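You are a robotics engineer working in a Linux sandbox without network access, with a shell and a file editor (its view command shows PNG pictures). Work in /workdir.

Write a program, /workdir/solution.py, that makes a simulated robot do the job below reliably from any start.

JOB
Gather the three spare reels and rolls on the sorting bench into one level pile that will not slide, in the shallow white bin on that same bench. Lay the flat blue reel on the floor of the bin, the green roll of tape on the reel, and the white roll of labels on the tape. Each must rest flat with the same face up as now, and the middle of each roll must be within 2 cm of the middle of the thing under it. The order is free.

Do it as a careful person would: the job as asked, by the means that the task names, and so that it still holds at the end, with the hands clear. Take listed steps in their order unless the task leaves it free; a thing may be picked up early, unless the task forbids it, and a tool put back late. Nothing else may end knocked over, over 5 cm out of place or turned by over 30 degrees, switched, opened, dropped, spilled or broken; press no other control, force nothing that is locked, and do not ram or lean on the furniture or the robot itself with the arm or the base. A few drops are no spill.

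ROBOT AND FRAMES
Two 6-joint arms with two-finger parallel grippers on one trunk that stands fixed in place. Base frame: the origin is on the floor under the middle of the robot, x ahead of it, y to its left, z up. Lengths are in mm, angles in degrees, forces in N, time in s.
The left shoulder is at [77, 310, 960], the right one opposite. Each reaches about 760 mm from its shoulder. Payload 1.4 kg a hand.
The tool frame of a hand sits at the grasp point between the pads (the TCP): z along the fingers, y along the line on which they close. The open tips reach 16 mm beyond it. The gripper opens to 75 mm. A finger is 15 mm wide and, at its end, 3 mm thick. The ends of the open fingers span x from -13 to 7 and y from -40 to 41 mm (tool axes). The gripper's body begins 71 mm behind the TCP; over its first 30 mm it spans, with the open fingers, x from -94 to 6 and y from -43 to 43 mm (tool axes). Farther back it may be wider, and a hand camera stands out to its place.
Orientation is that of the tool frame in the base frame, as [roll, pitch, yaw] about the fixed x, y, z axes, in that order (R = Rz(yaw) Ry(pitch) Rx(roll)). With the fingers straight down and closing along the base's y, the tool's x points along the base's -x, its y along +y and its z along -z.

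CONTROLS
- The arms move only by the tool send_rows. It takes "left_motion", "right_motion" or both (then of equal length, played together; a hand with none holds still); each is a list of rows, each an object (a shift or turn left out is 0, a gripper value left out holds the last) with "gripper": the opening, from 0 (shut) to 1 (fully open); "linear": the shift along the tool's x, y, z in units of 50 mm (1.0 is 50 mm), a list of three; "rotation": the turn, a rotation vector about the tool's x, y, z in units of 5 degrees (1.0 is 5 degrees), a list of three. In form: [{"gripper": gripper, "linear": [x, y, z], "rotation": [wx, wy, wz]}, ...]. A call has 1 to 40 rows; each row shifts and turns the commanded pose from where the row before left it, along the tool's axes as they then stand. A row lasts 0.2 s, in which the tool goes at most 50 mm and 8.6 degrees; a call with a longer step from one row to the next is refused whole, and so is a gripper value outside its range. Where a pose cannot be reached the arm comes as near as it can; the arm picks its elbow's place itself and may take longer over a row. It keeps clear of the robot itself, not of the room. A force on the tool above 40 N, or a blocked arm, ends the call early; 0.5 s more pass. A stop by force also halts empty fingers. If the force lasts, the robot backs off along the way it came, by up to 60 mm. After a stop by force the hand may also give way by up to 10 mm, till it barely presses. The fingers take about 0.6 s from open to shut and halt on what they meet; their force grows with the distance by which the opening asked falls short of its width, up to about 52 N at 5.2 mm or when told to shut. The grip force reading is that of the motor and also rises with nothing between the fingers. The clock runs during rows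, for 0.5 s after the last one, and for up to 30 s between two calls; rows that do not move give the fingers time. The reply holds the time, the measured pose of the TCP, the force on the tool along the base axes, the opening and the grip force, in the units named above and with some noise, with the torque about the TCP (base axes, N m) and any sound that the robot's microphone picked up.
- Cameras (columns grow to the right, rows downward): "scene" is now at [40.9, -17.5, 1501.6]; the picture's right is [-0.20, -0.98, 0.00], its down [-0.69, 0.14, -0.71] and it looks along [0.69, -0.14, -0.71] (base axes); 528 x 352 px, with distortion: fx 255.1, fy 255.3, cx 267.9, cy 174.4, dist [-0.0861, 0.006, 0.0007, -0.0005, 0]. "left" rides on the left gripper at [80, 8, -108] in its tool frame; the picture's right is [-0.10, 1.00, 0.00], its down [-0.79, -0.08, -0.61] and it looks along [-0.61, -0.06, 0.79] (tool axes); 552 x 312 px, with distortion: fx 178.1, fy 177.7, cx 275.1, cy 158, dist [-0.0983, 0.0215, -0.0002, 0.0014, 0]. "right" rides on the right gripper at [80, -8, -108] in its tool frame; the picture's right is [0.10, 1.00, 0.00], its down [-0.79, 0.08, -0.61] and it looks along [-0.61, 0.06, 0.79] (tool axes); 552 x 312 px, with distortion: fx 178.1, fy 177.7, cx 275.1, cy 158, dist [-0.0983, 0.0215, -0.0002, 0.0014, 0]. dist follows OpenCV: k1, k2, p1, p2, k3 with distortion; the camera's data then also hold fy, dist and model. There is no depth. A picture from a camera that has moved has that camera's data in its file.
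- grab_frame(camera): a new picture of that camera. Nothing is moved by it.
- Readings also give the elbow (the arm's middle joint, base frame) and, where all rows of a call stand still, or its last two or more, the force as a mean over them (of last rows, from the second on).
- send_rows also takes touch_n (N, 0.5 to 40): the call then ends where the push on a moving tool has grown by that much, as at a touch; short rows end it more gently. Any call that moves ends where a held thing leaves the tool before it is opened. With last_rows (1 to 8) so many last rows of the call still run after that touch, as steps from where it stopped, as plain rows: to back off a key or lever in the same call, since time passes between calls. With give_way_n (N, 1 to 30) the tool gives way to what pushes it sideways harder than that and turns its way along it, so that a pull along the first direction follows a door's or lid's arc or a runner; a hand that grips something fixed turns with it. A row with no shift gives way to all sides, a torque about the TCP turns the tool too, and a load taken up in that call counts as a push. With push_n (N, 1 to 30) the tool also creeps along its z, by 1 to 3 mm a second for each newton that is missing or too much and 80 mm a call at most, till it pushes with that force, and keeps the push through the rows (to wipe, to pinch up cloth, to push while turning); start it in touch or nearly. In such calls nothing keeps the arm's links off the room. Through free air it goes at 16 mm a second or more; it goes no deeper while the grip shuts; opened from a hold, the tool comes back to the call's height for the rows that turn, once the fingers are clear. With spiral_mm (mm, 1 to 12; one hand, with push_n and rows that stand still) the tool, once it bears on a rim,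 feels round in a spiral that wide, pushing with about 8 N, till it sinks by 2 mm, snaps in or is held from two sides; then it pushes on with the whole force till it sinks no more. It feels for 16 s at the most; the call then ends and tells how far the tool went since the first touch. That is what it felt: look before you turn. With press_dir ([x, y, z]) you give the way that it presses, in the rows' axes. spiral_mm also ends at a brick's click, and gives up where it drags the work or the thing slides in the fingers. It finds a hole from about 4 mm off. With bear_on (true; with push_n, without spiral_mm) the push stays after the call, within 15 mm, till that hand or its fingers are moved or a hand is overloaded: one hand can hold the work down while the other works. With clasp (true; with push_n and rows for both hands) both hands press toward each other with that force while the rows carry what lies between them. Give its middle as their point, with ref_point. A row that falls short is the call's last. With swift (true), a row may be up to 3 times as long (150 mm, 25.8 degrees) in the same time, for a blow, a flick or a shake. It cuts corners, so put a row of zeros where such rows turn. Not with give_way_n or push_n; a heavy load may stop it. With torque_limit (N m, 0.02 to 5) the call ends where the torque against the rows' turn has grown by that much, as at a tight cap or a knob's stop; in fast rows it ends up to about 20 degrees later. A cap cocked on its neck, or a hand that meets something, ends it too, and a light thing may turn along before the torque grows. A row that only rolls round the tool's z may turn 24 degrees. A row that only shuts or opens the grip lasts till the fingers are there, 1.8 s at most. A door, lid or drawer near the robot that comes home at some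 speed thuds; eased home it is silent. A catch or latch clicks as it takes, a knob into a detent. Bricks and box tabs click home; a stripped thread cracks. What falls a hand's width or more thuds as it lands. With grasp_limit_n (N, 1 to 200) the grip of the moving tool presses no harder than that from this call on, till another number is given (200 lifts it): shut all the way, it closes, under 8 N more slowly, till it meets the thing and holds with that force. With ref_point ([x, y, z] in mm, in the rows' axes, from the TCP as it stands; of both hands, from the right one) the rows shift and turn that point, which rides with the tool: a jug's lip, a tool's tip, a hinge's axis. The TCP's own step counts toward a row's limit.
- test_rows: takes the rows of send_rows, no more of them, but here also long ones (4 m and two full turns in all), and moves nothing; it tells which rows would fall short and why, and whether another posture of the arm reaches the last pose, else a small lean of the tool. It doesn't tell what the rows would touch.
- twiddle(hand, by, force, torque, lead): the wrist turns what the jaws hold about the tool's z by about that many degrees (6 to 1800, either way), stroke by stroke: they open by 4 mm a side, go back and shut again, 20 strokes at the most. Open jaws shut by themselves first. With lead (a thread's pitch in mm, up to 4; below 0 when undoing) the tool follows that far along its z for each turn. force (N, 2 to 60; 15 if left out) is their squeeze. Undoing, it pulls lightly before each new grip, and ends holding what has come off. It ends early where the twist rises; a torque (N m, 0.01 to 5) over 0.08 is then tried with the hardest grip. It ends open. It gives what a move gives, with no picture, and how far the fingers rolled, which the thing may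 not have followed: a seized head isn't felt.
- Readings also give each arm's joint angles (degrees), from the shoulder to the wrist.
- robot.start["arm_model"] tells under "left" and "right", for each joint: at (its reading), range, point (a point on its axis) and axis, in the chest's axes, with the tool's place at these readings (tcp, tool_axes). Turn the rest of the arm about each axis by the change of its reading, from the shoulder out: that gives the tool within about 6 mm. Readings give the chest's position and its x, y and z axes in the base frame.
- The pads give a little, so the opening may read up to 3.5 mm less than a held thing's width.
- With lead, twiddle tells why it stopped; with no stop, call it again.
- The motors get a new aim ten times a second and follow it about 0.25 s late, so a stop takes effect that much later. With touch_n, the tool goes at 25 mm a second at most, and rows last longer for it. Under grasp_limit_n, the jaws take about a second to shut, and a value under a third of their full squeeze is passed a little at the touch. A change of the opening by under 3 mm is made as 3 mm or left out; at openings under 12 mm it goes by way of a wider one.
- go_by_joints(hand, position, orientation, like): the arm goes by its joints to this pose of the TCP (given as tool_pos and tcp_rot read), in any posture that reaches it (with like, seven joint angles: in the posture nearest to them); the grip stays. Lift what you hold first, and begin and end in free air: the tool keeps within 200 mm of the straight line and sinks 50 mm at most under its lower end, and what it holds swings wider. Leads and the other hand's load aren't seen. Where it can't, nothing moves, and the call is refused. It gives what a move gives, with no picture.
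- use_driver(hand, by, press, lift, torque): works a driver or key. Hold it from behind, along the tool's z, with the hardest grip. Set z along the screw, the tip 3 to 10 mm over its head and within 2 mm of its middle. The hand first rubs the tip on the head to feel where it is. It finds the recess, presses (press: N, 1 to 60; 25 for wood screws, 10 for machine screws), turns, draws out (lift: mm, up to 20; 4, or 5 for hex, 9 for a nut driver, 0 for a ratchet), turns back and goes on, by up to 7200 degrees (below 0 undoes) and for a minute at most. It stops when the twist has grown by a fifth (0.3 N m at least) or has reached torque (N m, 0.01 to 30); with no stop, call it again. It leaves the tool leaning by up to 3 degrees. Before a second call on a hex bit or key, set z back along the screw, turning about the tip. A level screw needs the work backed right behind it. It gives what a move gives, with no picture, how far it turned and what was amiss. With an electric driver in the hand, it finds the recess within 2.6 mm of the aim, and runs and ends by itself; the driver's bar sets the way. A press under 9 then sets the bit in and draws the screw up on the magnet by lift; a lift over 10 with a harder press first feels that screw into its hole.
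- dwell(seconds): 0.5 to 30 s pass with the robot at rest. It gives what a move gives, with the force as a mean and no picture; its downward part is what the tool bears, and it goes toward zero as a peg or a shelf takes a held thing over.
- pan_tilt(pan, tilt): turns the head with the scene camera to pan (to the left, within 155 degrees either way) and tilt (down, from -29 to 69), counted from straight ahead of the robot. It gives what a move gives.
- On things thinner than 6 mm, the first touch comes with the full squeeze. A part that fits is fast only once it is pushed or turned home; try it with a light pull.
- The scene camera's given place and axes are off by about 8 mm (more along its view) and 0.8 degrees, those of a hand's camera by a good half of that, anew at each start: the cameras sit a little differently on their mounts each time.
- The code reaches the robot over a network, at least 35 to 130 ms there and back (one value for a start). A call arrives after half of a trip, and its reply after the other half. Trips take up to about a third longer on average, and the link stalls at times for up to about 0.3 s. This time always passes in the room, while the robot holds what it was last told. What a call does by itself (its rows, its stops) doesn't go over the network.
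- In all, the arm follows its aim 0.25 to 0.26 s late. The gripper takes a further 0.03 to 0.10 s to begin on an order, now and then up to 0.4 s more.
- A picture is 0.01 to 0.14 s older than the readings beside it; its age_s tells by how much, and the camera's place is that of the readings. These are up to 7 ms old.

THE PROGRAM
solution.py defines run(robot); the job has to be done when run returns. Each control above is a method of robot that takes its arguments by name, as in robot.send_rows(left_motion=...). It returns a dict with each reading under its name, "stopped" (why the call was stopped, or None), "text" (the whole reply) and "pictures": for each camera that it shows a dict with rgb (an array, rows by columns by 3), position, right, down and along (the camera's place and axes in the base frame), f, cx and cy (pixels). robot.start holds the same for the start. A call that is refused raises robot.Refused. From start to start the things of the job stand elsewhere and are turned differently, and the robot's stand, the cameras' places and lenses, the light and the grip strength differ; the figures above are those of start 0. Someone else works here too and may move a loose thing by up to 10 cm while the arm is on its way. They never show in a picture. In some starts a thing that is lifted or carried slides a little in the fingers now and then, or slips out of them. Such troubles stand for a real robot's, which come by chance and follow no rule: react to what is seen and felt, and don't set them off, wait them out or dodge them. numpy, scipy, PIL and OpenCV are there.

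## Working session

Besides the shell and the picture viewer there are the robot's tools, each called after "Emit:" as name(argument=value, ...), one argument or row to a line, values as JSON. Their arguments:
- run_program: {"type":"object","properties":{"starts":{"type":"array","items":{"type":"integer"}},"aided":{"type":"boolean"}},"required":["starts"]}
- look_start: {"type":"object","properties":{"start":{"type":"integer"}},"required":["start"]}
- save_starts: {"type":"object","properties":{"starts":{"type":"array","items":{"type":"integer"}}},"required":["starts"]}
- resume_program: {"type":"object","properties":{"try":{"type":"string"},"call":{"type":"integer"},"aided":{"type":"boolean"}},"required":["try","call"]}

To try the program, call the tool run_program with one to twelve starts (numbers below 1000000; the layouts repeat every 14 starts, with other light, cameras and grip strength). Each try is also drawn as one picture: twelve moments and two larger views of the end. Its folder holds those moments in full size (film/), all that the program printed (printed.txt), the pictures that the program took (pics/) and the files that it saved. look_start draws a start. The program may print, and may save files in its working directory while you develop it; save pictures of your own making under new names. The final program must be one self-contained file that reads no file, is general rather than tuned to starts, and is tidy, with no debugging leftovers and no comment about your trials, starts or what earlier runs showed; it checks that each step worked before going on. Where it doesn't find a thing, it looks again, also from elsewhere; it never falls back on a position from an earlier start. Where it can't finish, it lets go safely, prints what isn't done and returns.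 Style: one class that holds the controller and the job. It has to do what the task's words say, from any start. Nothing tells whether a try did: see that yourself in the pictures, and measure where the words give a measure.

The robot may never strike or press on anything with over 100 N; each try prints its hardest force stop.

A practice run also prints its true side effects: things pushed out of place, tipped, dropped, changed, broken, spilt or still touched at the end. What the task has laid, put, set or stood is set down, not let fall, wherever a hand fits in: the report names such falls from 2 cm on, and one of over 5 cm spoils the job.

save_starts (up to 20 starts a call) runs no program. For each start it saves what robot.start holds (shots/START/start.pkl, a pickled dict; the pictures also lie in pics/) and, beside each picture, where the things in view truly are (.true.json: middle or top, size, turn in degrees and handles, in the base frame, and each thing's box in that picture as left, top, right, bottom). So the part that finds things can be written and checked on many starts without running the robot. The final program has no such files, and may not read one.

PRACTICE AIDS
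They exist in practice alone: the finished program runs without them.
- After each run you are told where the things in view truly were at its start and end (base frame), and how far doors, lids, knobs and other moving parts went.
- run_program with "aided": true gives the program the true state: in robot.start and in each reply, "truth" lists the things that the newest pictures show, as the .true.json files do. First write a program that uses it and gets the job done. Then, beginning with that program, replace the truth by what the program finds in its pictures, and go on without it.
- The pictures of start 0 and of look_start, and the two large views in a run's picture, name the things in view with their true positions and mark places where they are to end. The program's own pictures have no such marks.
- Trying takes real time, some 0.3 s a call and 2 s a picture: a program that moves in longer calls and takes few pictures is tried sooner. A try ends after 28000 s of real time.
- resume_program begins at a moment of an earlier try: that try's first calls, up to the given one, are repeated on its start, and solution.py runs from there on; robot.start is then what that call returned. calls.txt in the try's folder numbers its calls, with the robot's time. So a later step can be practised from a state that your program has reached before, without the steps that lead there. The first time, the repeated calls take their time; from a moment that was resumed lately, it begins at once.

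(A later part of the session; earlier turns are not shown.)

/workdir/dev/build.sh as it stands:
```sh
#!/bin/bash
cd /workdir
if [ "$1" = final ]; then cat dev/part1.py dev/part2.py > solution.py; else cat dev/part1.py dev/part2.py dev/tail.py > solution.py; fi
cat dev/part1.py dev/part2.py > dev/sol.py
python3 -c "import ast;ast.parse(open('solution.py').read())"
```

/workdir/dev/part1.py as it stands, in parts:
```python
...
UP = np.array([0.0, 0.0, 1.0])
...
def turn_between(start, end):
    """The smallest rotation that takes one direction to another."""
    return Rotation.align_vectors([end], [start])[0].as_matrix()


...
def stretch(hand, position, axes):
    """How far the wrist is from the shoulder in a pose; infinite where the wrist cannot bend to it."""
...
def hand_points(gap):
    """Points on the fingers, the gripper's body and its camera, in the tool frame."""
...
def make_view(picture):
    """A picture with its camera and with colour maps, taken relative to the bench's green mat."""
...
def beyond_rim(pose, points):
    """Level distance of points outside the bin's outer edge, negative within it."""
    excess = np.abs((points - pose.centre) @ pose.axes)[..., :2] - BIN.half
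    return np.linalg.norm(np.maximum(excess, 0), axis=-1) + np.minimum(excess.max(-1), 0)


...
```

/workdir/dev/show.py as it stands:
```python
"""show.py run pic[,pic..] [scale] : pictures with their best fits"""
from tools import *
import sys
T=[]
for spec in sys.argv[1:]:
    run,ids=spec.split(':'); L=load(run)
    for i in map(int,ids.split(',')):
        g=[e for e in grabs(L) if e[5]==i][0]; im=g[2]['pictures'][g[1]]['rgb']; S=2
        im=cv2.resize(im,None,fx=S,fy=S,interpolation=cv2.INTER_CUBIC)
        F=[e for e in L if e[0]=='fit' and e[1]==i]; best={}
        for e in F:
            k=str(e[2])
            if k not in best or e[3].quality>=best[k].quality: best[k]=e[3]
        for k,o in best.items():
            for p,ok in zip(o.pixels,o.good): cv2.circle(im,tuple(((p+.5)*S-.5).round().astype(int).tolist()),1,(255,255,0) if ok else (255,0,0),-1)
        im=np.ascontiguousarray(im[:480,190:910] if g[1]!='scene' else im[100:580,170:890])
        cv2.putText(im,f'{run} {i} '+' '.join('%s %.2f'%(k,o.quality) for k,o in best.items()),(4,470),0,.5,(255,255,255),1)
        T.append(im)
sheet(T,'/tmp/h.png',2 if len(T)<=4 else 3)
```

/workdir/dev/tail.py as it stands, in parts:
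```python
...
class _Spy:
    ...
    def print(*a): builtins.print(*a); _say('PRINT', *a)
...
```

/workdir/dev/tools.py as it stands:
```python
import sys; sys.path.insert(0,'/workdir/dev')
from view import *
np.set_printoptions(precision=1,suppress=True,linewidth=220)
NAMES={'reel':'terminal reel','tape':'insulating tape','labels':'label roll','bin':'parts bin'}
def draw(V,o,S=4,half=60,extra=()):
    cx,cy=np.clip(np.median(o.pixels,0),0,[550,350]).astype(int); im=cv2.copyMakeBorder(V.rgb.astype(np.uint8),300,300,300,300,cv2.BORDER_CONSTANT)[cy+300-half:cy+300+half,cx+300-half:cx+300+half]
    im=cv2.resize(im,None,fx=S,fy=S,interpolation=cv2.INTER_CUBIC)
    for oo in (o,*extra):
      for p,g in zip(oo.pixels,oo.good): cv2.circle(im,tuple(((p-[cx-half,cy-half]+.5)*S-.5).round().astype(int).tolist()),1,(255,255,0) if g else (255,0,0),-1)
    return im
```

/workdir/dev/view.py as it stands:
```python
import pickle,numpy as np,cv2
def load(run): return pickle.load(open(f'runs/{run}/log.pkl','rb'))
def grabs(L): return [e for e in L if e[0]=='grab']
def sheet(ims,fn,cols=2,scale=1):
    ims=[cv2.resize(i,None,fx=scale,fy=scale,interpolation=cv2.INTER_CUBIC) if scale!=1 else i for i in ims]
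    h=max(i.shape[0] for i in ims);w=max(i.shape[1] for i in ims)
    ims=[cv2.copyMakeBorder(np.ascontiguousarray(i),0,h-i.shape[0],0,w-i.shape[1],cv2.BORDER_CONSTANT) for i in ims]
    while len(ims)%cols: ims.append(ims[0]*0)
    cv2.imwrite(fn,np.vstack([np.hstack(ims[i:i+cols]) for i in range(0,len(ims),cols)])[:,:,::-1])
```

Emit:
run_program(
  starts=[1,13,15,27],
  aided=true,
)

```text
start 1: the program ran to its end; ended at 211 s after 167 calls; force stops 0; side effects: none; picture: runs/010_start1/film.png
truly, at the start (base frame, mm): terminal reel middle [739.0, 194.0, 831.0], turned 111.0 degrees; parts bin middle [510.0, -44.0, 845.0], turned 14.0 degrees; insulating tape middle [480.0, 179.0, 829.0], turned 87.0 degrees; label roll middle [637.0, -314.0, 842.0], turned -129.0 degrees; pinion motor middle [492.0, 493.0, 841.0], turned 64.0 degrees; pinion motor middle [488.0, 446.0, 841.0], turned 158.0 degrees; pinion motor middle [492.0, 402.0, 841.0], turned 57.0 degrees; pinion motor middle [493.0, 354.0, 841.0], turned 27.0 degrees; pinion motor middle [539.0, 490.0, 841.0], turned -58.0 degrees; pinion motor middle [538.0, 446.0, 841.0], turned 46.0 degrees; pinion motor middle [488.0, 309.0, 841.0], turned 166.0 degrees; pinion motor middle [536.0, 401.0, 841.0], turned 131.0 degrees; pinion motor middle [537.0, 355.0, 841.0], turned 96.0 degrees; parts tray middle [560.0, 400.0, 828.0], turned -90.0 degrees; pinion motor middle [582.0, 491.0, 841.0], turned -145.0 degrees; pinion motor middle [583.0, 448.0, 841.0], turned 117.0 degrees
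truly, at the end (base frame, mm): terminal reel middle [511.0, -49.0, 835.0], turned 104.0 degrees; parts bin middle [510.0, -44.0, 845.0], turned 14.0 degrees; insulating tape middle [515.0, -56.0, 855.0], turned 44.0 degrees; label roll middle [517.0, -54.0, 887.0], turned -100.0 degrees; pinion motor middle [492.0, 493.0, 841.0], turned 64.0 degrees; pinion motor middle [488.0, 446.0, 841.0], turned 158.0 degrees; pinion motor middle [492.0, 402.0, 841.0], turned 57.0 degrees
Trouble: the green tape is not where it was.
The pile is in the white bin.
time 210.8 pics 40 calls 167

start 13: the program ran to its end; ended at 159 s after 127 calls; force stops 0; side effects: none; picture: runs/010_start13/film.png
truly, at the start (base frame, mm): terminal reel middle [560.0, 200.0, 831.0], turned -111.0 degrees; parts bin middle [646.0, -60.0, 845.0], turned 91.0 degrees; insulating tape middle [513.0, -31.0, 829.0], turned -50.0 degrees; label roll middle [661.0, -332.0, 842.0], turned -71.0 degrees; pinion motor middle [538.0, 446.0, 841.0], turned 158.0 degrees; pinion motor middle [542.0, 493.0, 841.0], turned 64.0 degrees; pinion motor middle [542.0, 402.0, 841.0], turned 57.0 degrees; pinion motor middle [543.0, 354.0, 841.0], turned 27.0 degrees; pinion motor middle [538.0, 309.0, 841.0], turned 166.0 degrees; pinion motor middle [588.0, 446.0, 841.0], turned 46.0 degrees; pinion motor middle [589.0, 490.0, 841.0], turned -58.0 degrees; pinion motor middle [586.0, 401.0, 841.0], turned 131.0 degrees; pinion motor middle [587.0, 355.0, 841.0], turned 96.0 degrees; pinion motor middle [589.0, 308.0, 841.0], turned 27.0 degrees; parts tray middle [610.0, 400.0, 828.0], turned -90.0 degrees; pinion motor middle [633.0, 448.0, 841.0], turned 117.0 degrees
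truly, at the end (base frame, mm): terminal reel middle [634.0, -65.0, 835.0], turned -152.0 degrees; parts bin middle [646.0, -60.0, 845.0], turned 91.0 degrees; insulating tape middle [644.0, -60.0, 855.0], turned -68.0 degrees; label roll middle [652.0, -58.0, 887.0], turned -17.0 degrees
The pile is in the white bin.
time 158.6 pics 31 calls 127

start 15: the program ran to its end; ended at 398 s after 287 calls; force stops 0; side effects: none; picture: runs/010_start15/film.png
truly, at the start (base frame, mm): terminal reel middle [739.0, 194.0, 831.0], turned 111.0 degrees; parts bin middle [510.0, -44.0, 845.0], turned 14.0 degrees; insulating tape middle [480.0, 179.0, 829.0], turned 87.0 degrees; label roll middle [637.0, -314.0, 842.0], turned -129.0 degrees; pinion motor middle [492.0, 493.0, 841.0], turned 64.0 degrees; pinion motor middle [488.0, 446.0, 841.0], turned 158.0 degrees; pinion motor middle [492.0, 402.0, 841.0], turned 57.0 degrees; pinion motor middle [493.0, 354.0, 841.0], turned 27.0 degrees; pinion motor middle [539.0, 490.0, 841.0], turned -58.0 degrees; pinion motor middle [538.0, 446.0, 841.0], turned 46.0 degrees; pinion motor middle [488.0, 309.0, 841.0], turned 166.0 degrees; pinion motor middle [536.0, 401.0, 841.0], turned 131.0 degrees; pinion motor middle [537.0, 355.0, 841.0], turned 96.0 degrees; parts tray middle [560.0, 400.0, 828.0], turned -90.0 degrees; pinion motor middle [582.0, 491.0, 841.0], turned -145.0 degrees; pinion motor middle [583.0, 448.0, 841.0], turned 117.0 degrees
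truly, at the end (base frame, mm): terminal reel middle [521.0, -3.0, 835.0], turned 58.0 degrees; parts bin middle [549.0, 18.0, 845.0], turned 14.0 degrees; insulating tape middle [480.0, 179.0, 829.0], turned 87.0 degrees; label roll middle [637.0, -314.0, 842.0], turned -129.0 degrees; pinion motor middle [492.0, 493.0, 841.0], turned 64.0 degrees; pinion motor middle [488.0, 446.0, 841.0], turned 158.0 degrees; pinion motor middle [492.0, 402.0, 841.0], turned 57.0 degrees
Trouble: the blue reel has moved.
Trouble: the blue reel has moved.
Trouble: the blue reel has moved.
Trouble: the blue reel has moved.
Trouble: the blue reel did not come to rest at the right height.
Trouble: the blue reel has moved.
Trouble: the blue reel slipped out of the fingers.
Trouble: the blue reel is not where it was.
Trouble: the blue reel has moved.
Trouble: the blue reel has moved.
Not piled in the white bin: blue reel, green tape, white label roll.
time 397.9 pics 81 calls 287

start 27: the program ran to its end; ended at 153 s after 131 calls; force stops 0; side effects: none; picture: runs/010_start27/film.png
truly, at the start (base frame, mm): terminal reel middle [560.0, 200.0, 831.0], turned -111.0 degrees; parts bin middle [646.0, -60.0, 845.0], turned 91.0 degrees; insulating tape middle [513.0, -31.0, 829.0], turned -50.0 degrees; label roll middle [661.0, -332.0, 842.0], turned -71.0 degrees; pinion motor middle [538.0, 446.0, 841.0], turned 158.0 degrees; pinion motor middle [542.0, 493.0, 841.0], turned 64.0 degrees; pinion motor middle [542.0, 402.0, 841.0], turned 57.0 degrees; pinion motor middle [543.0, 354.0, 841.0], turned 27.0 degrees; pinion motor middle [538.0, 309.0, 841.0], turned 166.0 degrees; pinion motor middle [588.0, 446.0, 841.0], turned 46.0 degrees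; pinion motor middle [589.0, 490.0, 841.0], turned -58.0 degrees; pinion motor middle [586.0, 401.0, 841.0], turned 131.0 degrees; pinion motor middle [587.0, 355.0, 841.0], turned 96.0 degrees; pinion motor middle [589.0, 308.0, 841.0], turned 27.0 degrees; parts tray middle [610.0, 400.0, 828.0], turned -90.0 degrees; pinion motor middle [633.0, 448.0, 841.0], turned 117.0 degrees
truly, at the end (base frame, mm): terminal reel middle [645.0, -63.0, 835.0], turned -158.0 degrees; parts bin middle [646.0, -60.0, 845.0], turned 91.0 degrees; insulating tape middle [655.0, -62.0, 855.0], turned -59.0 degrees; label roll middle [657.0, -60.0, 887.0], turned -17.0 degrees
The pile is in the white bin.
time 153.1 pics 30 calls 131
```

```bash
cd /workdir && grep -v "^ *fit [0-9]\|rise\|park" runs/010_start15/trace.txt | sed -e 's/ tape\[480.*labels\[[^]]*\] t0//' | cut -c1-170 | head -75
```

```text
recover
    #1 t3.4 l 14 rows -> [ 153.6  553.4 1039.2] F [1.7 2.5 2.2] gap 75.1 0.0 
    #2 t9.8 r 29 rows -> [ 152.8 -553.1 1038.7] F [ 1.4 -0.8  0.7] gap 75.1 0.1 
survey
  #4 PIC 1 scene reel[739. 194. 831.] t0 bin[510. -44. 845.] t0
  fit bin q1.00 [506.3 -34.7 875.3] moved [-3.7 -0.7  5.3] n [-0.1 -0.1] doubt [1.3 0.5 1.8 0.3]
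  fit reel q0.58 [746.9 207.1 841.9] moved [ 0.1  0.  -0.1] n [0.1 0. ] doubt [1.4 0.7 1.  0.5]
  fit tape q0.46 [481.4 192.8 839.2] moved [0.  0.  0.1] n [-0. -0.] doubt [1.  0.7 1.  0.5]
  fit labels q0.50 [739.9 -70.7 865. ] moved [ 0.  0. -0.] n [ 0. -0.] doubt [1.7 1.1 1.  0.5]
  fit labels q1.00 [ 636.1 -306.3  865. ] moved [-0.  0. -0.] n [ 0.1 -0. ] doubt [1.1 0.7 1.  0.5]
choose_site
approach reel
  plan reel
    => {cost=24.9 hand=left tilt=55 take=-7.7 short=0 put=-27.9 top=[400. 120. 842.] last=False}
  look_from_above left reel [746.9 207.1 842. ] -7.7 55
    travel left [682.6 215.8 936.4] R(h-8 t55.0 r0.0)
      #5 t18.1 l 26 rows -> [683.1 220.4 940.8] F [-8.7  1.5 -1.2] gap 75.1 0.1 
    #6 PIC 2 left reel[739. 194. 831.] t0 bin[510. -44. 845.] t0
    sight left view reel [746.9 207.1 842. ] 45.0
      near reel q0.74 [741.7 191.7 824.3] n [3.8 0.4] doubt [1.  0.4 0.7 0.5]
      => [749.3 192.4 828.3]
    => [749.3 192.4 828.3]
  plan reel
    => {cost=17.2 hand=left tilt=55 take=-8.9 short=8 top=[702.4 214.1 842. ]}
  => ({cost=17.2 hand=left tilt=55 take=-8.9 short=8 top=[702.4 214.1 842. ]}, [749.3 192.4 828.3])
draw reel {cost=17.2 hand=left tilt=55 take=-8.9 short=8 top=[702.4 214.1 842. ]} [749.3 192.4 828.3]
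  pick reel {cost=17.2 hand=left tilt=55 take=-8.9 short=8 top=[702.4 214.1 842. ]} [749.3 192.4 828.3]
    travel left [717.9 197.3 877.7] R(h-9 t55.0 r0.0)
      #7 t20.0 l 4 rows -> [718.1 203.  882.1] F [-0.9  0.9  0.5] gap 75.1 0.1 
    #8 PIC 3 left reel[739. 194. 831.] t0 bin[510. -44. 845.] t0
    sight left view reel [749.3 192.4 828.3] 25.0
      near reel q0.62 [748.3 191.2 829.9] n [-0.8  0.1] doubt [1.  0.4 0.4 0.5]
      => [747.6 191.2 829.5]
    settle left [716.2 196.2 858.9] R(h-9 t55.0 r0.0) (6, 2.5, 8)
      #9 t21.3 l 3 rows -> [716.8 195.8 862.8] F [ 1.1 -0.1  1.5] gap 75.1 0.1 
    track left reel [747.6 191.2 829.5]
      #10 PIC 4 left reel[739. 194. 831.] t0 bin[510. -44. 845.] t0
      fit reel q0.48 [747.9 191.8 829.3] moved [ 0.3  0.5 -0.2] n [0.1 0.7] doubt [0.9 0.3 0.3 0.4]
      => [748.  192.2 829.3]
    settle left [716.5 197.1 833.6] R(h-9 t55.0 r0.0) (5, 1.0, 3)
      #11 t22.6 l 3 rows -> [715.3 195.5 831.9] F [-0.5  0.5  1.8] gap 75.1 0.0 
      #12 t23.6 l 2 rows -> [715.2 196.2 829.8] F [-2.6  0.4  1.4] gap 75.1 0.0 
      #13 t24.6 l 2 rows -> [716.8 196.1 830.3] F [ 1.9 -0.4  0.8] gap 75.1 0.2 
      #14 t25.5 l 2 rows -> [714.7 197.1 828. ] F [-3.1 -0.2 -0.6] gap 75.1 0.2 
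      #15 t26.5 l 2 rows -> [715.7 196.7 830.6] F [-2.2  0.1 -0.8] gap 75.1 0.1 
    track left reel [748.  192.2 829.3]
      #16 PIC 5 left reel[739. 194. 831.] t0 bin[510. -44. 845.] t0
      fit reel q0.36 [748.9 193.6 830.2] moved [0.9 1.4 1. ] n [0.1 0.1] doubt [1.9 1.9 0.5 0.5]
      => [748.9 193.6 830.3]
    settle left [717.5 198.5 834.6] R(h-9 t55.0 r0.0) (5, 1.0, 3)
      #17 t27.7 l 2 rows -> [716.8 197.6 832.8] F [ 8.2 -1.8 -1.8] gap 75.1 0.0 
      #18 t28.7 l 2 rows -> [717.1 199.1 832.6] F [ 1.6 -0.3 -1. ] gap 75.1 0.0 
    track left reel [748.9 193.6 830.3]
      #19 PIC 6 left reel[739. 194. 831.] t0 bin[510. -44. 845.] t0
      fit reel q0.30 [748.9 198.3 831.1] moved [-0.   4.7  0.8] n [-0.2  0.8] doubt [2.  1.4 0.5 0.6]
      => [748.9 198.3 831. ]
    settle left [717.4 203.2 835.3] R(h-9 t55.0 r0.0) (5, 1.0, 3)
      #20 t29.8 l 2 rows -> [717.9 204.4 833.1] F [ 6.  -0.9 -1.7] gap 75.1 0.0 
      #21 t30.8 l 2 rows -> [718.1 204.  835.7] F [ 1.5 -1.  -1.5] gap 75.1 0.1 
    track left reel [748.9 198.3 831. ]
      #22 PIC 7 left reel[739. 194. 831.] t0 bin[510. -44. 845.] t0
      fit reel q0.44 [750.2 194.7 830. ] moved [ 1.3 -3.6 -1. ] n [-0.6 -0.2] doubt [1.8 0.8 0.2 0.5]
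      => [750.1 194.7 829.7]
    settle left [732.5 197.4 834.1] R(h-9 t55.0 r0.0) (3.5, 1.5, 3)
      #23 t32.1 l 3 rows -> [737.9 198.  858.3] F [-4.5  1.7  2.6] gap 75.1 0.0 
      #24 t33.2 l 3 rows -> [736.8 197.2 843.3] F [-1.2  0.9  2.5] gap 75.1 0.1 
      #25 t34.2 l 2 rows -> [727.7 198.1 824.1] F [ 2.6 -0.4  1.5] gap 75.1 0.0 
      #26 t35.2 l 2 rows -> [728.8 197.2 824.4] F [1.3 0.5 1.1] gap 75.1 0.0 
      #27 t36.2 l 2 rows -> [730.  197.2 826. ] F [-4.1  0.3  0. ] gap 75.1 0.1 
    track left reel [750.1 194.7 829.7]
      #28 PIC 8 left reel[739. 194. 831.] t0 bin[510. -44. 845.] t0
      fit reel q0.47 [748.4 192.4 830.6] moved [-1.7 -2.2  0.9] n [ 0.2 -0.6] doubt [1.3 1.1 0.4 0.5]
      => [748.4 192.5 830.7]
    settle left [730.8 195.2 835.1] R(h-9 t55.0 r0.0) (3.5, 1.5, 3)
      #29 t37.2 l 2 rows -> [729.8 195.4 827.1] F [ 1.1  0.  -2. ] gap 75.1 0.0 
```

```bash
cd /workdir && grep -v "^ *fit [0-9]\|rise\|park\|settle\|track left\|PIC.*left" runs/010_start15/trace.txt | sed -e 's/ tape\[480.*labels\[[^]]*\] t0//' | cut -c1-150 | sed -n '56,130p'; cat > dev/joints.py <<'E'
from tools import *; from sol import *
import sys
L=load(sys.argv[1]); a,b=int(sys.argv[2]),int(sys.argv[3]); n=0
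for e in L:
    if e[0] in('fit','near'): continue
    n+=1
    if a<=n<=b and e[0]=='send_rows':
        h='left' if 'left_motion' in e[1] else 'right'; r=e[2]; R=Rotation.from_euler('xyz',r[h+'_tcp_rot'],degrees=True).as_matrix(); P=np.array(r[h+'_tool_pos'])
        print(n,P,'tilt %.1f span %.0f'%(np.degrees(np.arccos(-R[2,2])),stretch(h,P,R)),np.array(r[h+'_joint angles'])[[0,1,3,4,5,6]],'cmd',R@np.sum([x.get('linear',[0,0,0]) for x in e[1][h+'_motion']],0)*50)
E
python3 dev/joints.py 010_start15 17 36
```

```text
      => [748.4 192.5 830.7]
      #29 t37.2 l 2 rows -> [729.8 195.4 827.1] F [ 1.1  0.  -2. ] gap 75.1 0.0 
      #30 t38.2 l 2 rows -> [731.6 195.5 835.2] F [ 3.1 -0.3 -1.1] gap 75.1 0.0 
      fit reel q0.42 [749.3 192.  830.8] moved [ 0.9 -0.4  0.1] n [-0.3  0.1] doubt [1.3 0.6 0.3 0.5]
      => [749.3 192.  830.7]
    #32 t39.7 l 2 rows -> [731.1 195.4 837. ] F [ 8.1 -1.6  0. ] gap 67.1 26.7 
  #33 t41.5 l 6 rows -> [685.7 201.7 836.8] F [ 7.  -0.6 -0.2] gap 67.1 26.4 
  #34 t43.5 l 2 rows -> [685.7 202.7 836. ] F [-0.6  0.   0.7] gap 75.1 0.0 
    #35 t44.7 l 3 rows -> [685.8 201.9 872.5] F [ 0.5  1.1 -1.6] gap 75.1 0.0 
  inspect reel {cost=17.2 hand=left tilt=55 take=-8.9 short=8 top=[702.4 214.1 842. ]} [704.9 199.4 828.3] -8.9
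    look_from_above left reel [704.9 199.4 828.3] -8.9 55
      travel left [640.8 209.4 922.7] R(h-9 t55.0 r0.0)
        #36 t46.1 l 4 rows -> [645.9 208.1 935.5] F [ 5.1 -0.1 -0.6] gap 75.1 0.1 
      sight left view reel [704.9 199.4 828.3] 45.0
        near reel q0.76 [705.3 199.8 825.9] n [ 1.2 -1. ] doubt [1.  0.3 0.6 0.6]
        => [707.7 197.8 827.4]
      => [707.7 197.8 827.4]
    => [707.7 197.8 827.4]
choose_site
approach reel
  plan reel
    => {cost=24.5 hand=left tilt=50 take=-9.0 short=0 put=-29.6 top=[400. 120. 842.] last=False}
  look_from_above left reel [707.7 197.8 828.3] -9.0 50
    travel left [649.2 207.  916.4] R(h-9 t50.0 r0.0)
      #38 t48.0 l 4 rows -> [644.1 208.4 921.3] F [-7.2  1.4 -1.3] gap 75.1 0.0 
    sight left view reel [707.7 197.8 828.3] 45.0
      near reel q0.77 [704.6 199.  829.8] n [ 0.3 -0.3] doubt [1.1 0.3 0.6 0.6]
      => [705.1 198.6 830.2]
    => [705.1 198.6 830.2]
  plan reel
    => {cost=20.9 hand=left tilt=45 take=-8.9 short=0 put=-68.0 top=[506.3 -34.7 845. ] last=True}
  => ({cost=20.9 hand=left tilt=45 take=-8.9 short=0 put=-68.0 top=[506.3 -34.7 845. ] last=True}, [705.1 198.6 830.2])
carry reel {cost=20.9 hand=left tilt=45 take=-8.9 short=0 put=-68.0 top=[506.3 -34.7 845. ] last=True} [705.1 198.6 830.2]
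  pick reel {cost=20.9 hand=left tilt=45 take=-8.9 short=0 put=-68.0 top=[506.3 -34.7 845. ] last=True} [705.1 198.6 830.2]
    travel left [675.  203.3 873.9] R(h-9 t45.0 r0.0)
      #40 t49.9 l 4 rows -> [679.3 202.2 878.1] F [ 4.  -0.9  2.2] gap 75.1 0.1 
    sight left view reel [705.1 198.6 830.2] 25.0
      near reel q0.67 [706.7 197.8 830.6] n [-0.1  0.6] doubt [1.  0.4 0.6 0.6]
      => [706.6 198.3 830.5]
      #42 t51.2 l 3 rows -> [674.7 203.8 854.8] F [0.5 0.1 0.4] gap 75.1 0.1 
      fit reel q0.58 [704.1 199.8 831.7] moved [-2.5  1.6  1.2] n [-0.7  0.2] doubt [0.9 0.3 0.3 0.5]
      => [703.8 199.9 831.4]
      #44 t52.5 l 3 rows -> [673.  203.2 828.3] F [ 0.  -0.1  1.5] gap 75.1 0.0 
      #45 t53.4 l 2 rows -> [673.9 203.9 826. ] F [-1.5 -1.1 -0.1] gap 74.9 0.2 
      #46 t54.4 l 2 rows -> [673.8 204.  826.2] F [ 1.5 -0.2 -0.1] gap 74.9 0.0 
      #47 t55.4 l 2 rows -> [673.8 204.1 826.4] F [ 0.8 -0.6 -1.7] gap 75.1 0.0 
      #48 t56.4 l 2 rows -> [673.1 204.8 826.3] F [-0.2 -0.2 -2.3] gap 75.1 0.1 
      fit reel q0.28 [707.1 200.5 830.8] moved [ 3.3  0.6 -0.6] n [-0.1 -0.2] doubt [2.2 1.1 0.7 0.7]
      !! RuntimeError('the blue reel has moved')
    !! RuntimeError('the blue reel has moved')
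  !! RuntimeError('the blue reel has moved')
PRINT Trouble: the blue reel has moved.
recover
      #50 t59.2 l 11 rows -> [ 620.8  212.8 1005.4] F [-0.1  0.  -2.6] gap 75.1 0.2 
    #51 t64.3 l 22 rows -> [ 148.9  553.3 1040.9] F [2.  3.9 4.9] gap 75.1 0.0 
survey
  #53 PIC 15 scene reel[698. 200. 831.] t0 bin[510. -44. 845.] t0
  fit bin q1.00 [506.2 -34.7 875.4] moved [-3.8 -0.7  5.4] n [-0.1 -0.1] doubt [1.3 0.5 1.8 0.3]
  fit reel q0.56 [704.7 213.  841.9] moved [ 0.1  0.  -0.1] n [0.1 0. ] doubt [1.3 0.7 1.  0.5]
  fit tape q0.43 [481.6 193.1 839.1] moved [0. 0. 0.] n [-0. -0.] doubt [1.  0.7 1.  0.5]
  fit labels q1.00 [ 636.1 -306.2  865. ] moved [-0.  0.  0.] n [ 0.1 -0. ] doubt [1.1 0.7 1.  0.5]
  fit labels q0.45 [739.7 -71.1 865. ] moved [ 0.  0. -0.] n [ 0. -0.] doubt [1.7 1.1 1.  0.5]
choose_site
approach reel
  plan reel
    => {cost=18.4 hand=left tilt=45 take=-8.9 short=0 put=-68.0 top=[506.2 -34.7 845. ] last=True}
  look_from_above left reel [704.5 199.1 830.2] -8.9 45
    travel left [651.7 207.3 918.9] R(h-9 t45.0 r0.0)
      #54 t72.1 l 25 rows -> [648.6 204.7 924.2] F [-2.3  0.6 -0.3] gap 75.1 0.0 
    sight left view reel [704.5 199.1 830.2] 45.0
      near reel q0.76 [704.7 200.7 829.2] n [-0.2 -0.8] doubt [1.2 0.3 0.8 0.8]
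      => [704.3 199.4 829.1]
    => [704.3 199.4 829.1]
  plan reel
    => {cost=18.0 hand=left tilt=45 take=-8.9 short=0 put=-68.0 top=[506.2 -34.7 845. ] last=True}
17 [716.8 197.6 832.8] tilt 51.9 span 486 [ 8.5 64.2 53.  10.9 88.7  1.1] cmd [1.8 1.8 4.1]
18 [717.1 199.1 832.6] tilt 51.8 span 486 [ 8.3 64.3 53.  10.8 88.7  1. ] cmd [0.7 0.9 1.8]
20 [717.9 204.4 833.1] tilt 52.4 span 484 [ 7.6 63.8 54.1  9.7 87.8  1.1] cmd [0.3 4.2 2.7]
21 [718.1 204.  835.7] tilt 52.6 span 484 [ 7.7 63.5 54.2  9.7 87.8  1.1] cmd [-0.5 -1.2  2.2]
23 [737.9 198.  858.3] tilt 54.8 span 500 [ 7.9 67.6 42.6 15.1 87.7  1.2] cmd [14.4 -6.7 -1. ]
24 [736.8 197.2 843.3] tilt 54.4 span 498 [ 8.  68.4 44.1 13.1 87.8  1.2] cmd [ -5.4  -0.6 -24.2]
25 [727.7 198.1 824.1] tilt 51.2 span 498 [ 8.1 69.5 44.2 15.1 88.   1.2] cmd [-4.8  0.3 -9. ]
26 [728.8 197.2 824.4] tilt 51.8 span 497 [ 8.2 69.4 44.7 14.2 88.2  1.2] cmd [ 4.7 -0.7 10. ]
27 [730.  197.2 826. ] tilt 51.9 span 498 [ 8.2 69.6 43.9 14.6 88.3  1.2] cmd [3.7 0.2 9.7]
29 [729.8 195.4 827.1] tilt 51.9 span 498 [ 8.5 69.5 43.9 14.6 88.8  1.1] cmd [ 0.8 -2.1  9.1]
30 [731.6 195.5 835.2] tilt 52.7 span 498 [ 8.5 68.7 44.2 14.4 88.8  1.1] cmd [ 0.9 -0.2  8. ]
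32 [731.1 195.4 837. ] tilt 52.7 span 498 [ 8.5 68.4 44.4 14.4 88.8  1.1] cmd [0. 0. 0.]
33 [685.7 201.7 836.8] tilt 52.2 span 454 [ 8.5 54.9 70.6  2.2 88.8  1.1] cmd [-44.5   6.9   2.4]
34 [685.7 202.7 836. ] tilt 52.1 span 454 [ 8.4 55.  70.5  2.3 88.8  1.1] cmd [0. 0. 0.]
35 [685.8 201.9 872.5] tilt 52.7 span 458 [ 8.5 51.5 68.7  7.1 88.8  1. ] cmd [-0.4  0.  35. ]
36 [645.9 208.1 935.5] tilt 54.5 span 430 [ 8.5 36.8 80.9  7.8 88.8  1. ] cmd [-46.5   7.6  48.7]
```

```bash
cd /workdir && python3 dev/show.py 010_start15:4,6,8,14 && grep "PIC\|PRINT" runs/010_start15/trace.txt | sed -e 's/ tape\[480.*labels\[[^]]*\] t0//' | awk '{$1=$1};1' | cut -c1-100 | awk '/PRINT/{print prev; print} {prev=$0}'
```

```text
#49 PIC 14 left reel[698. 200. 831.] t0 bin[510. -44. 845.] t0
PRINT Trouble: the blue reel has moved.
#63 PIC 20 left reel[698. 200. 831.] t0 bin[510. -44. 845.] t0
PRINT Trouble: the blue reel has moved.
#80 PIC 25 left reel[698. 200. 831.] t0 bin[510. -44. 845.] t0
PRINT Trouble: the blue reel has moved.
#93 PIC 30 left reel[698. 200. 831.] t0 bin[510. -44. 845.] t0
PRINT Trouble: the blue reel has moved.
#120 PIC 38 left reel[491. -4. 897.] t5 bin[510. -44. 845.] t0
PRINT Trouble: the blue reel did not come to rest at the right height.
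#150 PIC 43 left reel[698. 197. 831.] t0 bin[510. -44. 845.] t0
PRINT Trouble: the blue reel has moved.
#211 PIC 60 right reel[396. 106. 831.] t0 bin[510. -44. 845.] t0
PRINT Trouble: the blue reel slipped out of the fingers.
#256 PIC 70 right reel[522. -3. 835.] t0 bin[549. 18. 845.] t0
PRINT Trouble: the blue reel is not where it was.
#269 PIC 75 left reel[522. -3. 835.] t0 bin[549. 18. 845.] t0
PRINT Trouble: the blue reel has moved.
#282 PIC 80 left reel[522. -3. 835.] t0 bin[549. 18. 845.] t0
PRINT Trouble: the blue reel has moved.
#287 PIC 81 scene reel[521. -3. 835.] t0 bin[549. 18. 845.] t0
PRINT Not piled in the white bin: blue reel, green tape, white label roll.
```

View /tmp/h.png

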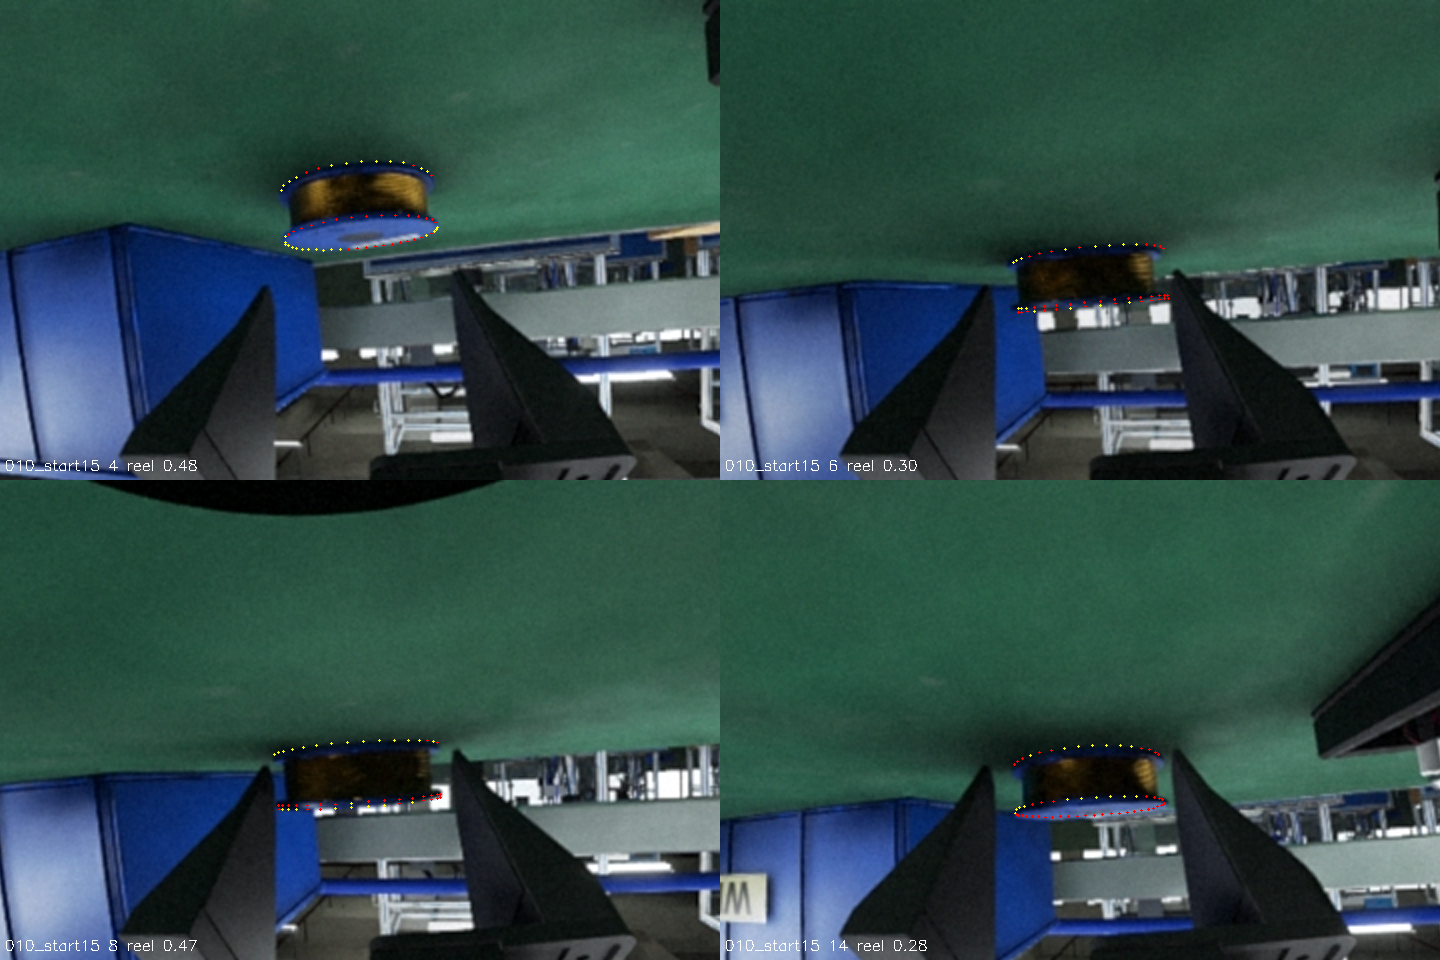

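```bash
cd /workdir && f=runs/010_start15/trace.txt; n=$(grep -n "#120 PIC" $f | cut -d: -f1); sed -n "$((n-7)),$((n+24))p" $f | sed -e 's/ tape\[480.*labels\[[^]]*\] t0//' | cut -c1-140; echo; n=$(grep -n "#211 PIC" $f | cut -d: -f1);  sed -n "$((n+2)),$((n+8))p" $f | cut -c1-170; n=$(grep -n "#256 PIC" $f | cut -d: -f1); sed -n "$((n-30)),$((n+4))p" $f | sed -e 's/ tape\[480.*labels\[[^]]*\] t0//' | cut -c1-140
```

```text
    #115 t154.5 l 2 rows -> [702.3 200.  828.3] F [0.7 0.2 1. ] gap 67.9 21.2 
  travel left [485.9   2.4 905.6] R(h-68 t45.3 r0.6)
    rise left 900.3
      #116 t156.1 l 5 rows -> [667.2 205.6 881. ] F [-8.4  1.9 -2.8] gap 67.9 20.7 
      #117 t157.1 l 2 rows -> [668.7 205.3 892.6] F [ 3.5 -0.4 -2.3] gap 67.9 20.5 
      #118 t158.2 l 2 rows -> [671.9 204.6 903.7] F [ 6.3 -1.4 -1.6] gap 67.9 21.2 
    #119 t161.5 l 14 rows -> [490.7   2.4 907.6] F [ 4.3 -1.8 -0.7] gap 67.3 24.0 
  #120 PIC 38 left reel[491.  -4. 897.] t5 bin[510. -44. 845.] t0
  measure_load view
    fit reel q0.22 [494.2  -6.8 908.4] moved [ 0.4 -1.7 -1.5] n [ -6.6 -13.4] doubt [4.4 4.6 1.8 1.1]
  sight_bin left view
    fit bin q0.95 [511.3 -41.2 862.1] moved [5.4 5.6 4.2] n [2.2 1.9] doubt [0.7 0.4 0.2 0.2]
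    fit bin q0.95 [511.3 -41.2 862.1] moved [1.4 9.6 4.2] n [2.2 1.9] doubt [0.7 0.4 0.2 0.2]
    => [511.3 -41.2 815.1]
  set_down [511.3 -41.2 837.1] -67.9
    #121 t162.8 l 3 rows -> [505.  -31.5 916.6] F [-6.3  4.1 -0.1] gap 67.3 24.0 
    lower left [508.3 -33.6 834.8] R(h-68 t45.3 r0.6)
      settle left [508.3 -33.6 850.8] R(h-68 t45.3 r0.6) (3.5, 3.5, 7)
        #122 t164.6 l 6 rows -> [507.4 -35.8 852.9] F [-1.2  1.   1.9] gap 67.3 24.6 
      #123 t165.6 l 2 rows -> [510.4 -37.  852.6] F [-2.8  3.1  3.2] gap 67.3 24.0 
      #124 t166.6 l 2 rows -> [512.  -38.4 852.5] F [0.1 0.4 2.6] gap 67.3 24.6 
      #125 t167.5 l 2 rows -> [513.5 -40.6 852.4] F [-3.   2.3  3.6] gap 67.3 24.2 
      #126 t168.5 l 2 rows -> [513.3 -39.9 852.6] F [-3.3  2.1  0.1] gap 67.3 24.2 
      => 17.6
    !! RuntimeError('the blue reel did not come to rest at the right height')
  !! RuntimeError('the blue reel did not come to rest at the right height')
PRINT Trouble: the blue reel did not come to rest at the right height.
recover
  travel left [702.  198.3 853.3] R(h-9 t45.0 r0.0)
    rise left 900.6
      #127 t169.9 l 4 rows -> [506.9 -35.1 880.2] F [-1.3  0.6 -2.9] gap 67.3 24.6 
      #128 t171.1 l 3 rows -> [513.3 -40.  901.1] F [-0.2 -1.  -2.7] gap 67.3 24.0 

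      => [399.1 104.9 841.7]
    #212 t282.2 r 2 rows -> [397.  101.1 839.8] F [0.7 3.2 2.6] gap 68.4 20.6 
  travel right [ 485.5 -100.2  917.1] R(h74 t19.4 r0.1)
    rise right 911.8
      #213 t285.2 r 5 rows -> [390.6  92.3 898. ] F [-9.2 -7.8 -3.5] gap 36.5 0.0 stopped in row 5 (right hand): the held thing left the tool; the commanded pose is now t
chest axes: [[1.0, 0.0, 0.0], [0.0, 1.0, 0.0], [0.0, 0.0, 1.0]]
head pan, tilt: [0.1, 52.1]
      #252 PIC 68 right reel[522.  -3. 835.] t0 bin[549.  18. 845.] t0
      fit 75.1 q0.95 [ 1.6 -4.6  8.5] moved [-0.4 -0.6  4.5] n [-0.  0.] doubt [0.2 0.1 0.7 0. ]
      sight right view reel [549.8  13.4 843.1] 45.0
        near reel q0.78 [524.5  -5.6 842.7] n [1.6 1.6] doubt [0.7 0.9 1.3 0.8]
        => [526.9  -3.1 844.9]
      => [526.9  -3.1 844.9]
    => [526.9  -3.1 844.9]
choose_site
approach reel
  plan reel
    => {cost=31.3 hand=right tilt=50 take=92.4 short=0 put=10.6 top=[ 520. -200.  842.] last=False}
  park left
  look_from_above right reel [526.9  -3.1 844.5] 92.4 50
    travel right [529.5 -62.3 932.7] R(h92 t50.0 r0.0)
      rise right 929.3
      #253 t339.2 r 11 rows -> [527.5 -66.9 944. ] F [-3.3  1.2 -0.9] gap 75.1 0.1 
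    #254 PIC 69 right reel[522.  -3. 835.] t0 bin[549.  18. 845.] t0
    fit 75.1 q0.71 [ 1.7 -4.5  9.2] moved [-0.3 -0.5  1.2] n [-0.  0.] doubt [0.3 0.1 1.  0. ]
    sight right view reel [526.9  -3.1 844.5] 45.0
      near reel q0.46 [523.1   2.6 844.3] n [-0.3 -2.3] doubt [0.7 3.4 1.8 1.1]
      => [522.5  -1.4 841.7]
    => [522.5  -1.4 841.7]
  plan reel
    => {cost=27.9 hand=right tilt=45 take=92.8 short=0 put=10.9 top=[ 520. -200.  842.] last=False}
  => ({cost=27.9 hand=right tilt=45 take=92.8 short=0 put=10.9 top=[ 520. -200.  842.] last=False}, [522.5  -1.4 841.7])
carry reel {cost=27.9 hand=right tilt=45 take=92.8 short=0 put=10.9 top=[ 520. -200.  842.] last=False} [522.5  -1.4 841.7]
  pick reel {cost=27.9 hand=right tilt=45 take=92.8 short=0 put=10.9 top=[ 520. -200.  842.] last=False} [522.5  -1.4 841.7]
    travel right [524.  -31.9 885.4] R(h93 t45.0 r0.0)
      rise right 944.0
      #255 t341.1 r 4 rows -> [524.8 -31.5 891.4] F [-0.7 -0.3  1.4] gap 75.1 0.1 
    #256 PIC 70 right reel[522.  -3. 835.] t0 bin[549.  18. 845.] t0
    sight right view reel [522.5  -1.4 841.7] 25.0
      near reel q0.19 [512.9  35.6 831.8] n [-2.4  1.6] doubt [ 2.7 10.9  3.9  3.7]
      !! RuntimeError('the blue reel is not where it was')
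    !! RuntimeError('the blue reel is not where it was')
```

```bash
cd /workdir && sed -n '210,214p' runs/010_start15/calls.txt | cut -c1-250; cat > solution.py <<'E'
import numpy as np
from scipy.spatial.transform import Rotation
def run(robot):
    r=robot.send_rows(right_motion=[{"gripper":0.0},{},{}],grasp_limit_n=45)
    print(r['right_finger_gap'],r['right_gripper_force'])
    for i in range(7):
        R=Rotation.from_euler('xyz',r['right_tcp_rot'],degrees=True).as_matrix()
        r=robot.send_rows(right_motion=[{"linear":(R.T@[0,0,.3]).tolist()},{}])
        print(r['time'],r['right_tool_pos'],r['right_finger_gap'],r['right_gripper_force'],r['stopped'],[(t['centre'],t['tilt']) for t in robot.grab_frame(camera='right')['truth'] if 'reel' in t['name']])
        if r['stopped']: break
E
```

```text
210 280.8 s send_rows
211 280.8 s grab_frame
212 282.2 s send_rows
213 285.2 s send_rows
214 287.1 s send_rows
```

Emit:
resume_program(
  try="010_start15",
  call=212,
  aided=true,
)

```text
start 15: the program ran to its end; ended at 289 s after 11 calls; force stops 0; side effects: terminal reel was let fall 4 cm into its place; picture: runs/011_start15/film.png
truly, at the start (base frame, mm): terminal reel middle [739.0, 194.0, 831.0], turned 111.0 degrees; parts bin middle [510.0, -44.0, 845.0], turned 14.0 degrees; insulating tape middle [480.0, 179.0, 829.0], turned 87.0 degrees; label roll middle [637.0, -314.0, 842.0], turned -129.0 degrees; pinion motor middle [492.0, 493.0, 841.0], turned 64.0 degrees; pinion motor middle [488.0, 446.0, 841.0], turned 158.0 degrees; pinion motor middle [492.0, 402.0, 841.0], turned 57.0 degrees; pinion motor middle [493.0, 354.0, 841.0], turned 27.0 degrees; pinion motor middle [539.0, 490.0, 841.0], turned -58.0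 degrees; pinion motor middle [538.0, 446.0, 841.0], turned 46.0 degrees; pinion motor middle [488.0, 309.0, 841.0], turned 166.0 degrees; pinion motor middle [536.0, 401.0, 841.0], turned 131.0 degrees; pinion motor middle [537.0, 355.0, 841.0], turned 96.0 degrees; parts tray middle [560.0, 400.0, 828.0], turned -90.0 degrees; pinion motor middle [582.0, 491.0, 841.0], turned -145.0 degrees; pinion motor middle [583.0, 448.0, 841.0], turned 117.0 degrees
truly, at the end (base frame, mm): terminal reel middle [402.0, 103.0, 831.0], turned 77.0 degrees; parts bin middle [510.0, -44.0, 845.0], turned 14.0 degrees; insulating tape middle [480.0, 179.0, 829.0], turned 87.0 degrees; label roll middle [637.0, -314.0, 842.0], turned -129.0 degrees; pinion motor middle [488.0, 309.0, 841.0], turned 166.0 degrees; pinion motor middle [539.0, 308.0, 841.0], turned 27.0 degrees; pinion motor middle [493.0, 354.0, 841.0], turned 27.0 degrees; pinion motor middle [582.0, 307.0, 841.0], turned -103.0 degrees; pinion motor middle [537.0, 355.0, 841.0], turned 96.0 degrees; pinion motor middle [628.0, 306.0, 841.0], turned -103.0 degrees; pinion motor middle [492.0, 402.0, 841.0], turned 57.0 degrees; pinion motor middle [583.0, 353.0, 841.0], turned -122.0 degrees; pinion motor middle [536.0, 401.0, 841.0], turned 131.0 degrees; parts tray middle [560.0, 400.0, 828.0], turned -90.0 degrees; pinion motor middle [631.0, 353.0, 841.0], turned -44.0 degrees; pinion motor middle [584.0, 401.0, 841.0], turned 80.0 degrees
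68.2 42.7
284.4 [394.6, 98.3, 844.5] 68.2 42.3 None [([395.0, 103.0, 836.0], 1)]
285.4 [394.6, 98.1, 856.7] 68.2 41.9 None [([395.0, 103.0, 847.0], 2)]
286.5 [394.9, 97.7, 869.7] 68.2 42.3 None [([395.0, 103.0, 860.0], 2)]
287.5 [395.3, 98.2, 885.4] 68.2 42.5 None [([395.0, 103.0, 876.0], 2)]
289.1 [396.0, 99.7, 906.3] 32.9 0.1 stopped in row 2 (right hand): the held thing left the tool; the commanded pose is now the measured one [([402.0, 103.0, 831.0], 0)]
```

```bash
cd /workdir && dev/build.sh && cat > dev/t19.py <<'E'
from tools import *; from sol import *
L=load('010_start15'); n=0
F=[e for e in L if e[0]=='fit' and e[1]==38]; b=[e[3] for e in F if e[2]=='bin'][0]; print(b.centre,np.degrees(np.arctan2(b.axes[1,0],b.axes[0,0])))
g=[e for e in grabs(L) if e[5]==38][0]; V=make_view(g[2]['pictures']['left']); R0=Rotation.from_euler('xyz',g[3]['left_tcp_rot'],degrees=True).as_matrix()
sag=R0.T@F[0][4]['axes'].T@V.axes@R0
for e in L:
    if e[0] in('fit','near'): continue
    n+=1
    if n in(122,124,126):
        r=e[2]; R=Rotation.from_euler('xyz',r['left_tcp_rot'],degrees=True).as_matrix()@sag; P=np.array(r['left_tool_pos'])
        rt=turn_between(b.axes[:,2],UP)
        H=hand_points(68); W=P+H@R.T; loc=(W-b.centre)@b.axes; d=beyond_rim(b,W)
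        c=np.hypot(np.maximum(np.abs(d+3.5)-3.5,0),np.maximum(loc[:,2],0))
        print(n,P)
        for i in np.argsort(c)[:5]: print('   ',H[i],loc[i],'beyond %.0f clear %.0f'%(d[i],c[i]))
E
python3 dev/t19.py; grep -n "#12[2-6] " runs/010_start15/calls.txt; ls runs/010_start15/film
```

```text
[511.3 -41.2 862.1] 15.053085762514725
122 [507.4 -35.8 852.9]
    [  7.  53. -45.] [44.9 48.4 21.2] beyond -25 clear 28
    [  7.  34. -45.] [26.1 46.2 20.1] beyond -27 clear 29
    [  7. -34. -45.] [-41.4  38.4  16.4] beyond -35 clear 33
    [  7.  47. -26.] [41.2 34.6  7.2] beyond -39 clear 33
    [  7.  34. -26.] [28.4 33.2  6.5] beyond -40 clear 34
124 [512.  -38.4 852.5]
    [  7.  53. -45.] [48.3 45.3 20.7] beyond -28 clear 30
    [  7.  34. -45.] [29.4 43.1 19.4] beyond -30 clear 30
    [  7. -34. -65.] [-40.6  49.3  28.9] beyond -24 clear 34
    [  7. -59. -65.] [-65.3  46.3  27.2] beyond -27 clear 34
    [  7. -34. -45.] [-38.   35.2  14.8] beyond -38 clear 35
126 [513.3 -39.9 852.6]
    [  7.  53. -45.] [48.9 43.8 20.7] beyond -30 clear 31
    [  7.  34. -45.] [30.1 41.6 19.4] beyond -32 clear 32
    [  7. -34. -65.] [-40.   47.7  28.3] beyond -26 clear 34
    [  7. -59. -65.] [-64.7  44.8  26.5] beyond -29 clear 34
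    [  7.  34. -65.] [27.4 55.7 33.2] beyond -18 clear 35
00_0s.png
01_24s.png
02_56s.png
03_78s.png
04_112s.png
05_135s.png
06_180s.png
07_215s.png
08_281s.png
09_332s.png
10_397s.png
11_398s.png
```

```bash
cd /workdir && python3 dev/show.py 010_start15:37,38 009_start13:49 006_start0:26
```

```text
(no output)
```

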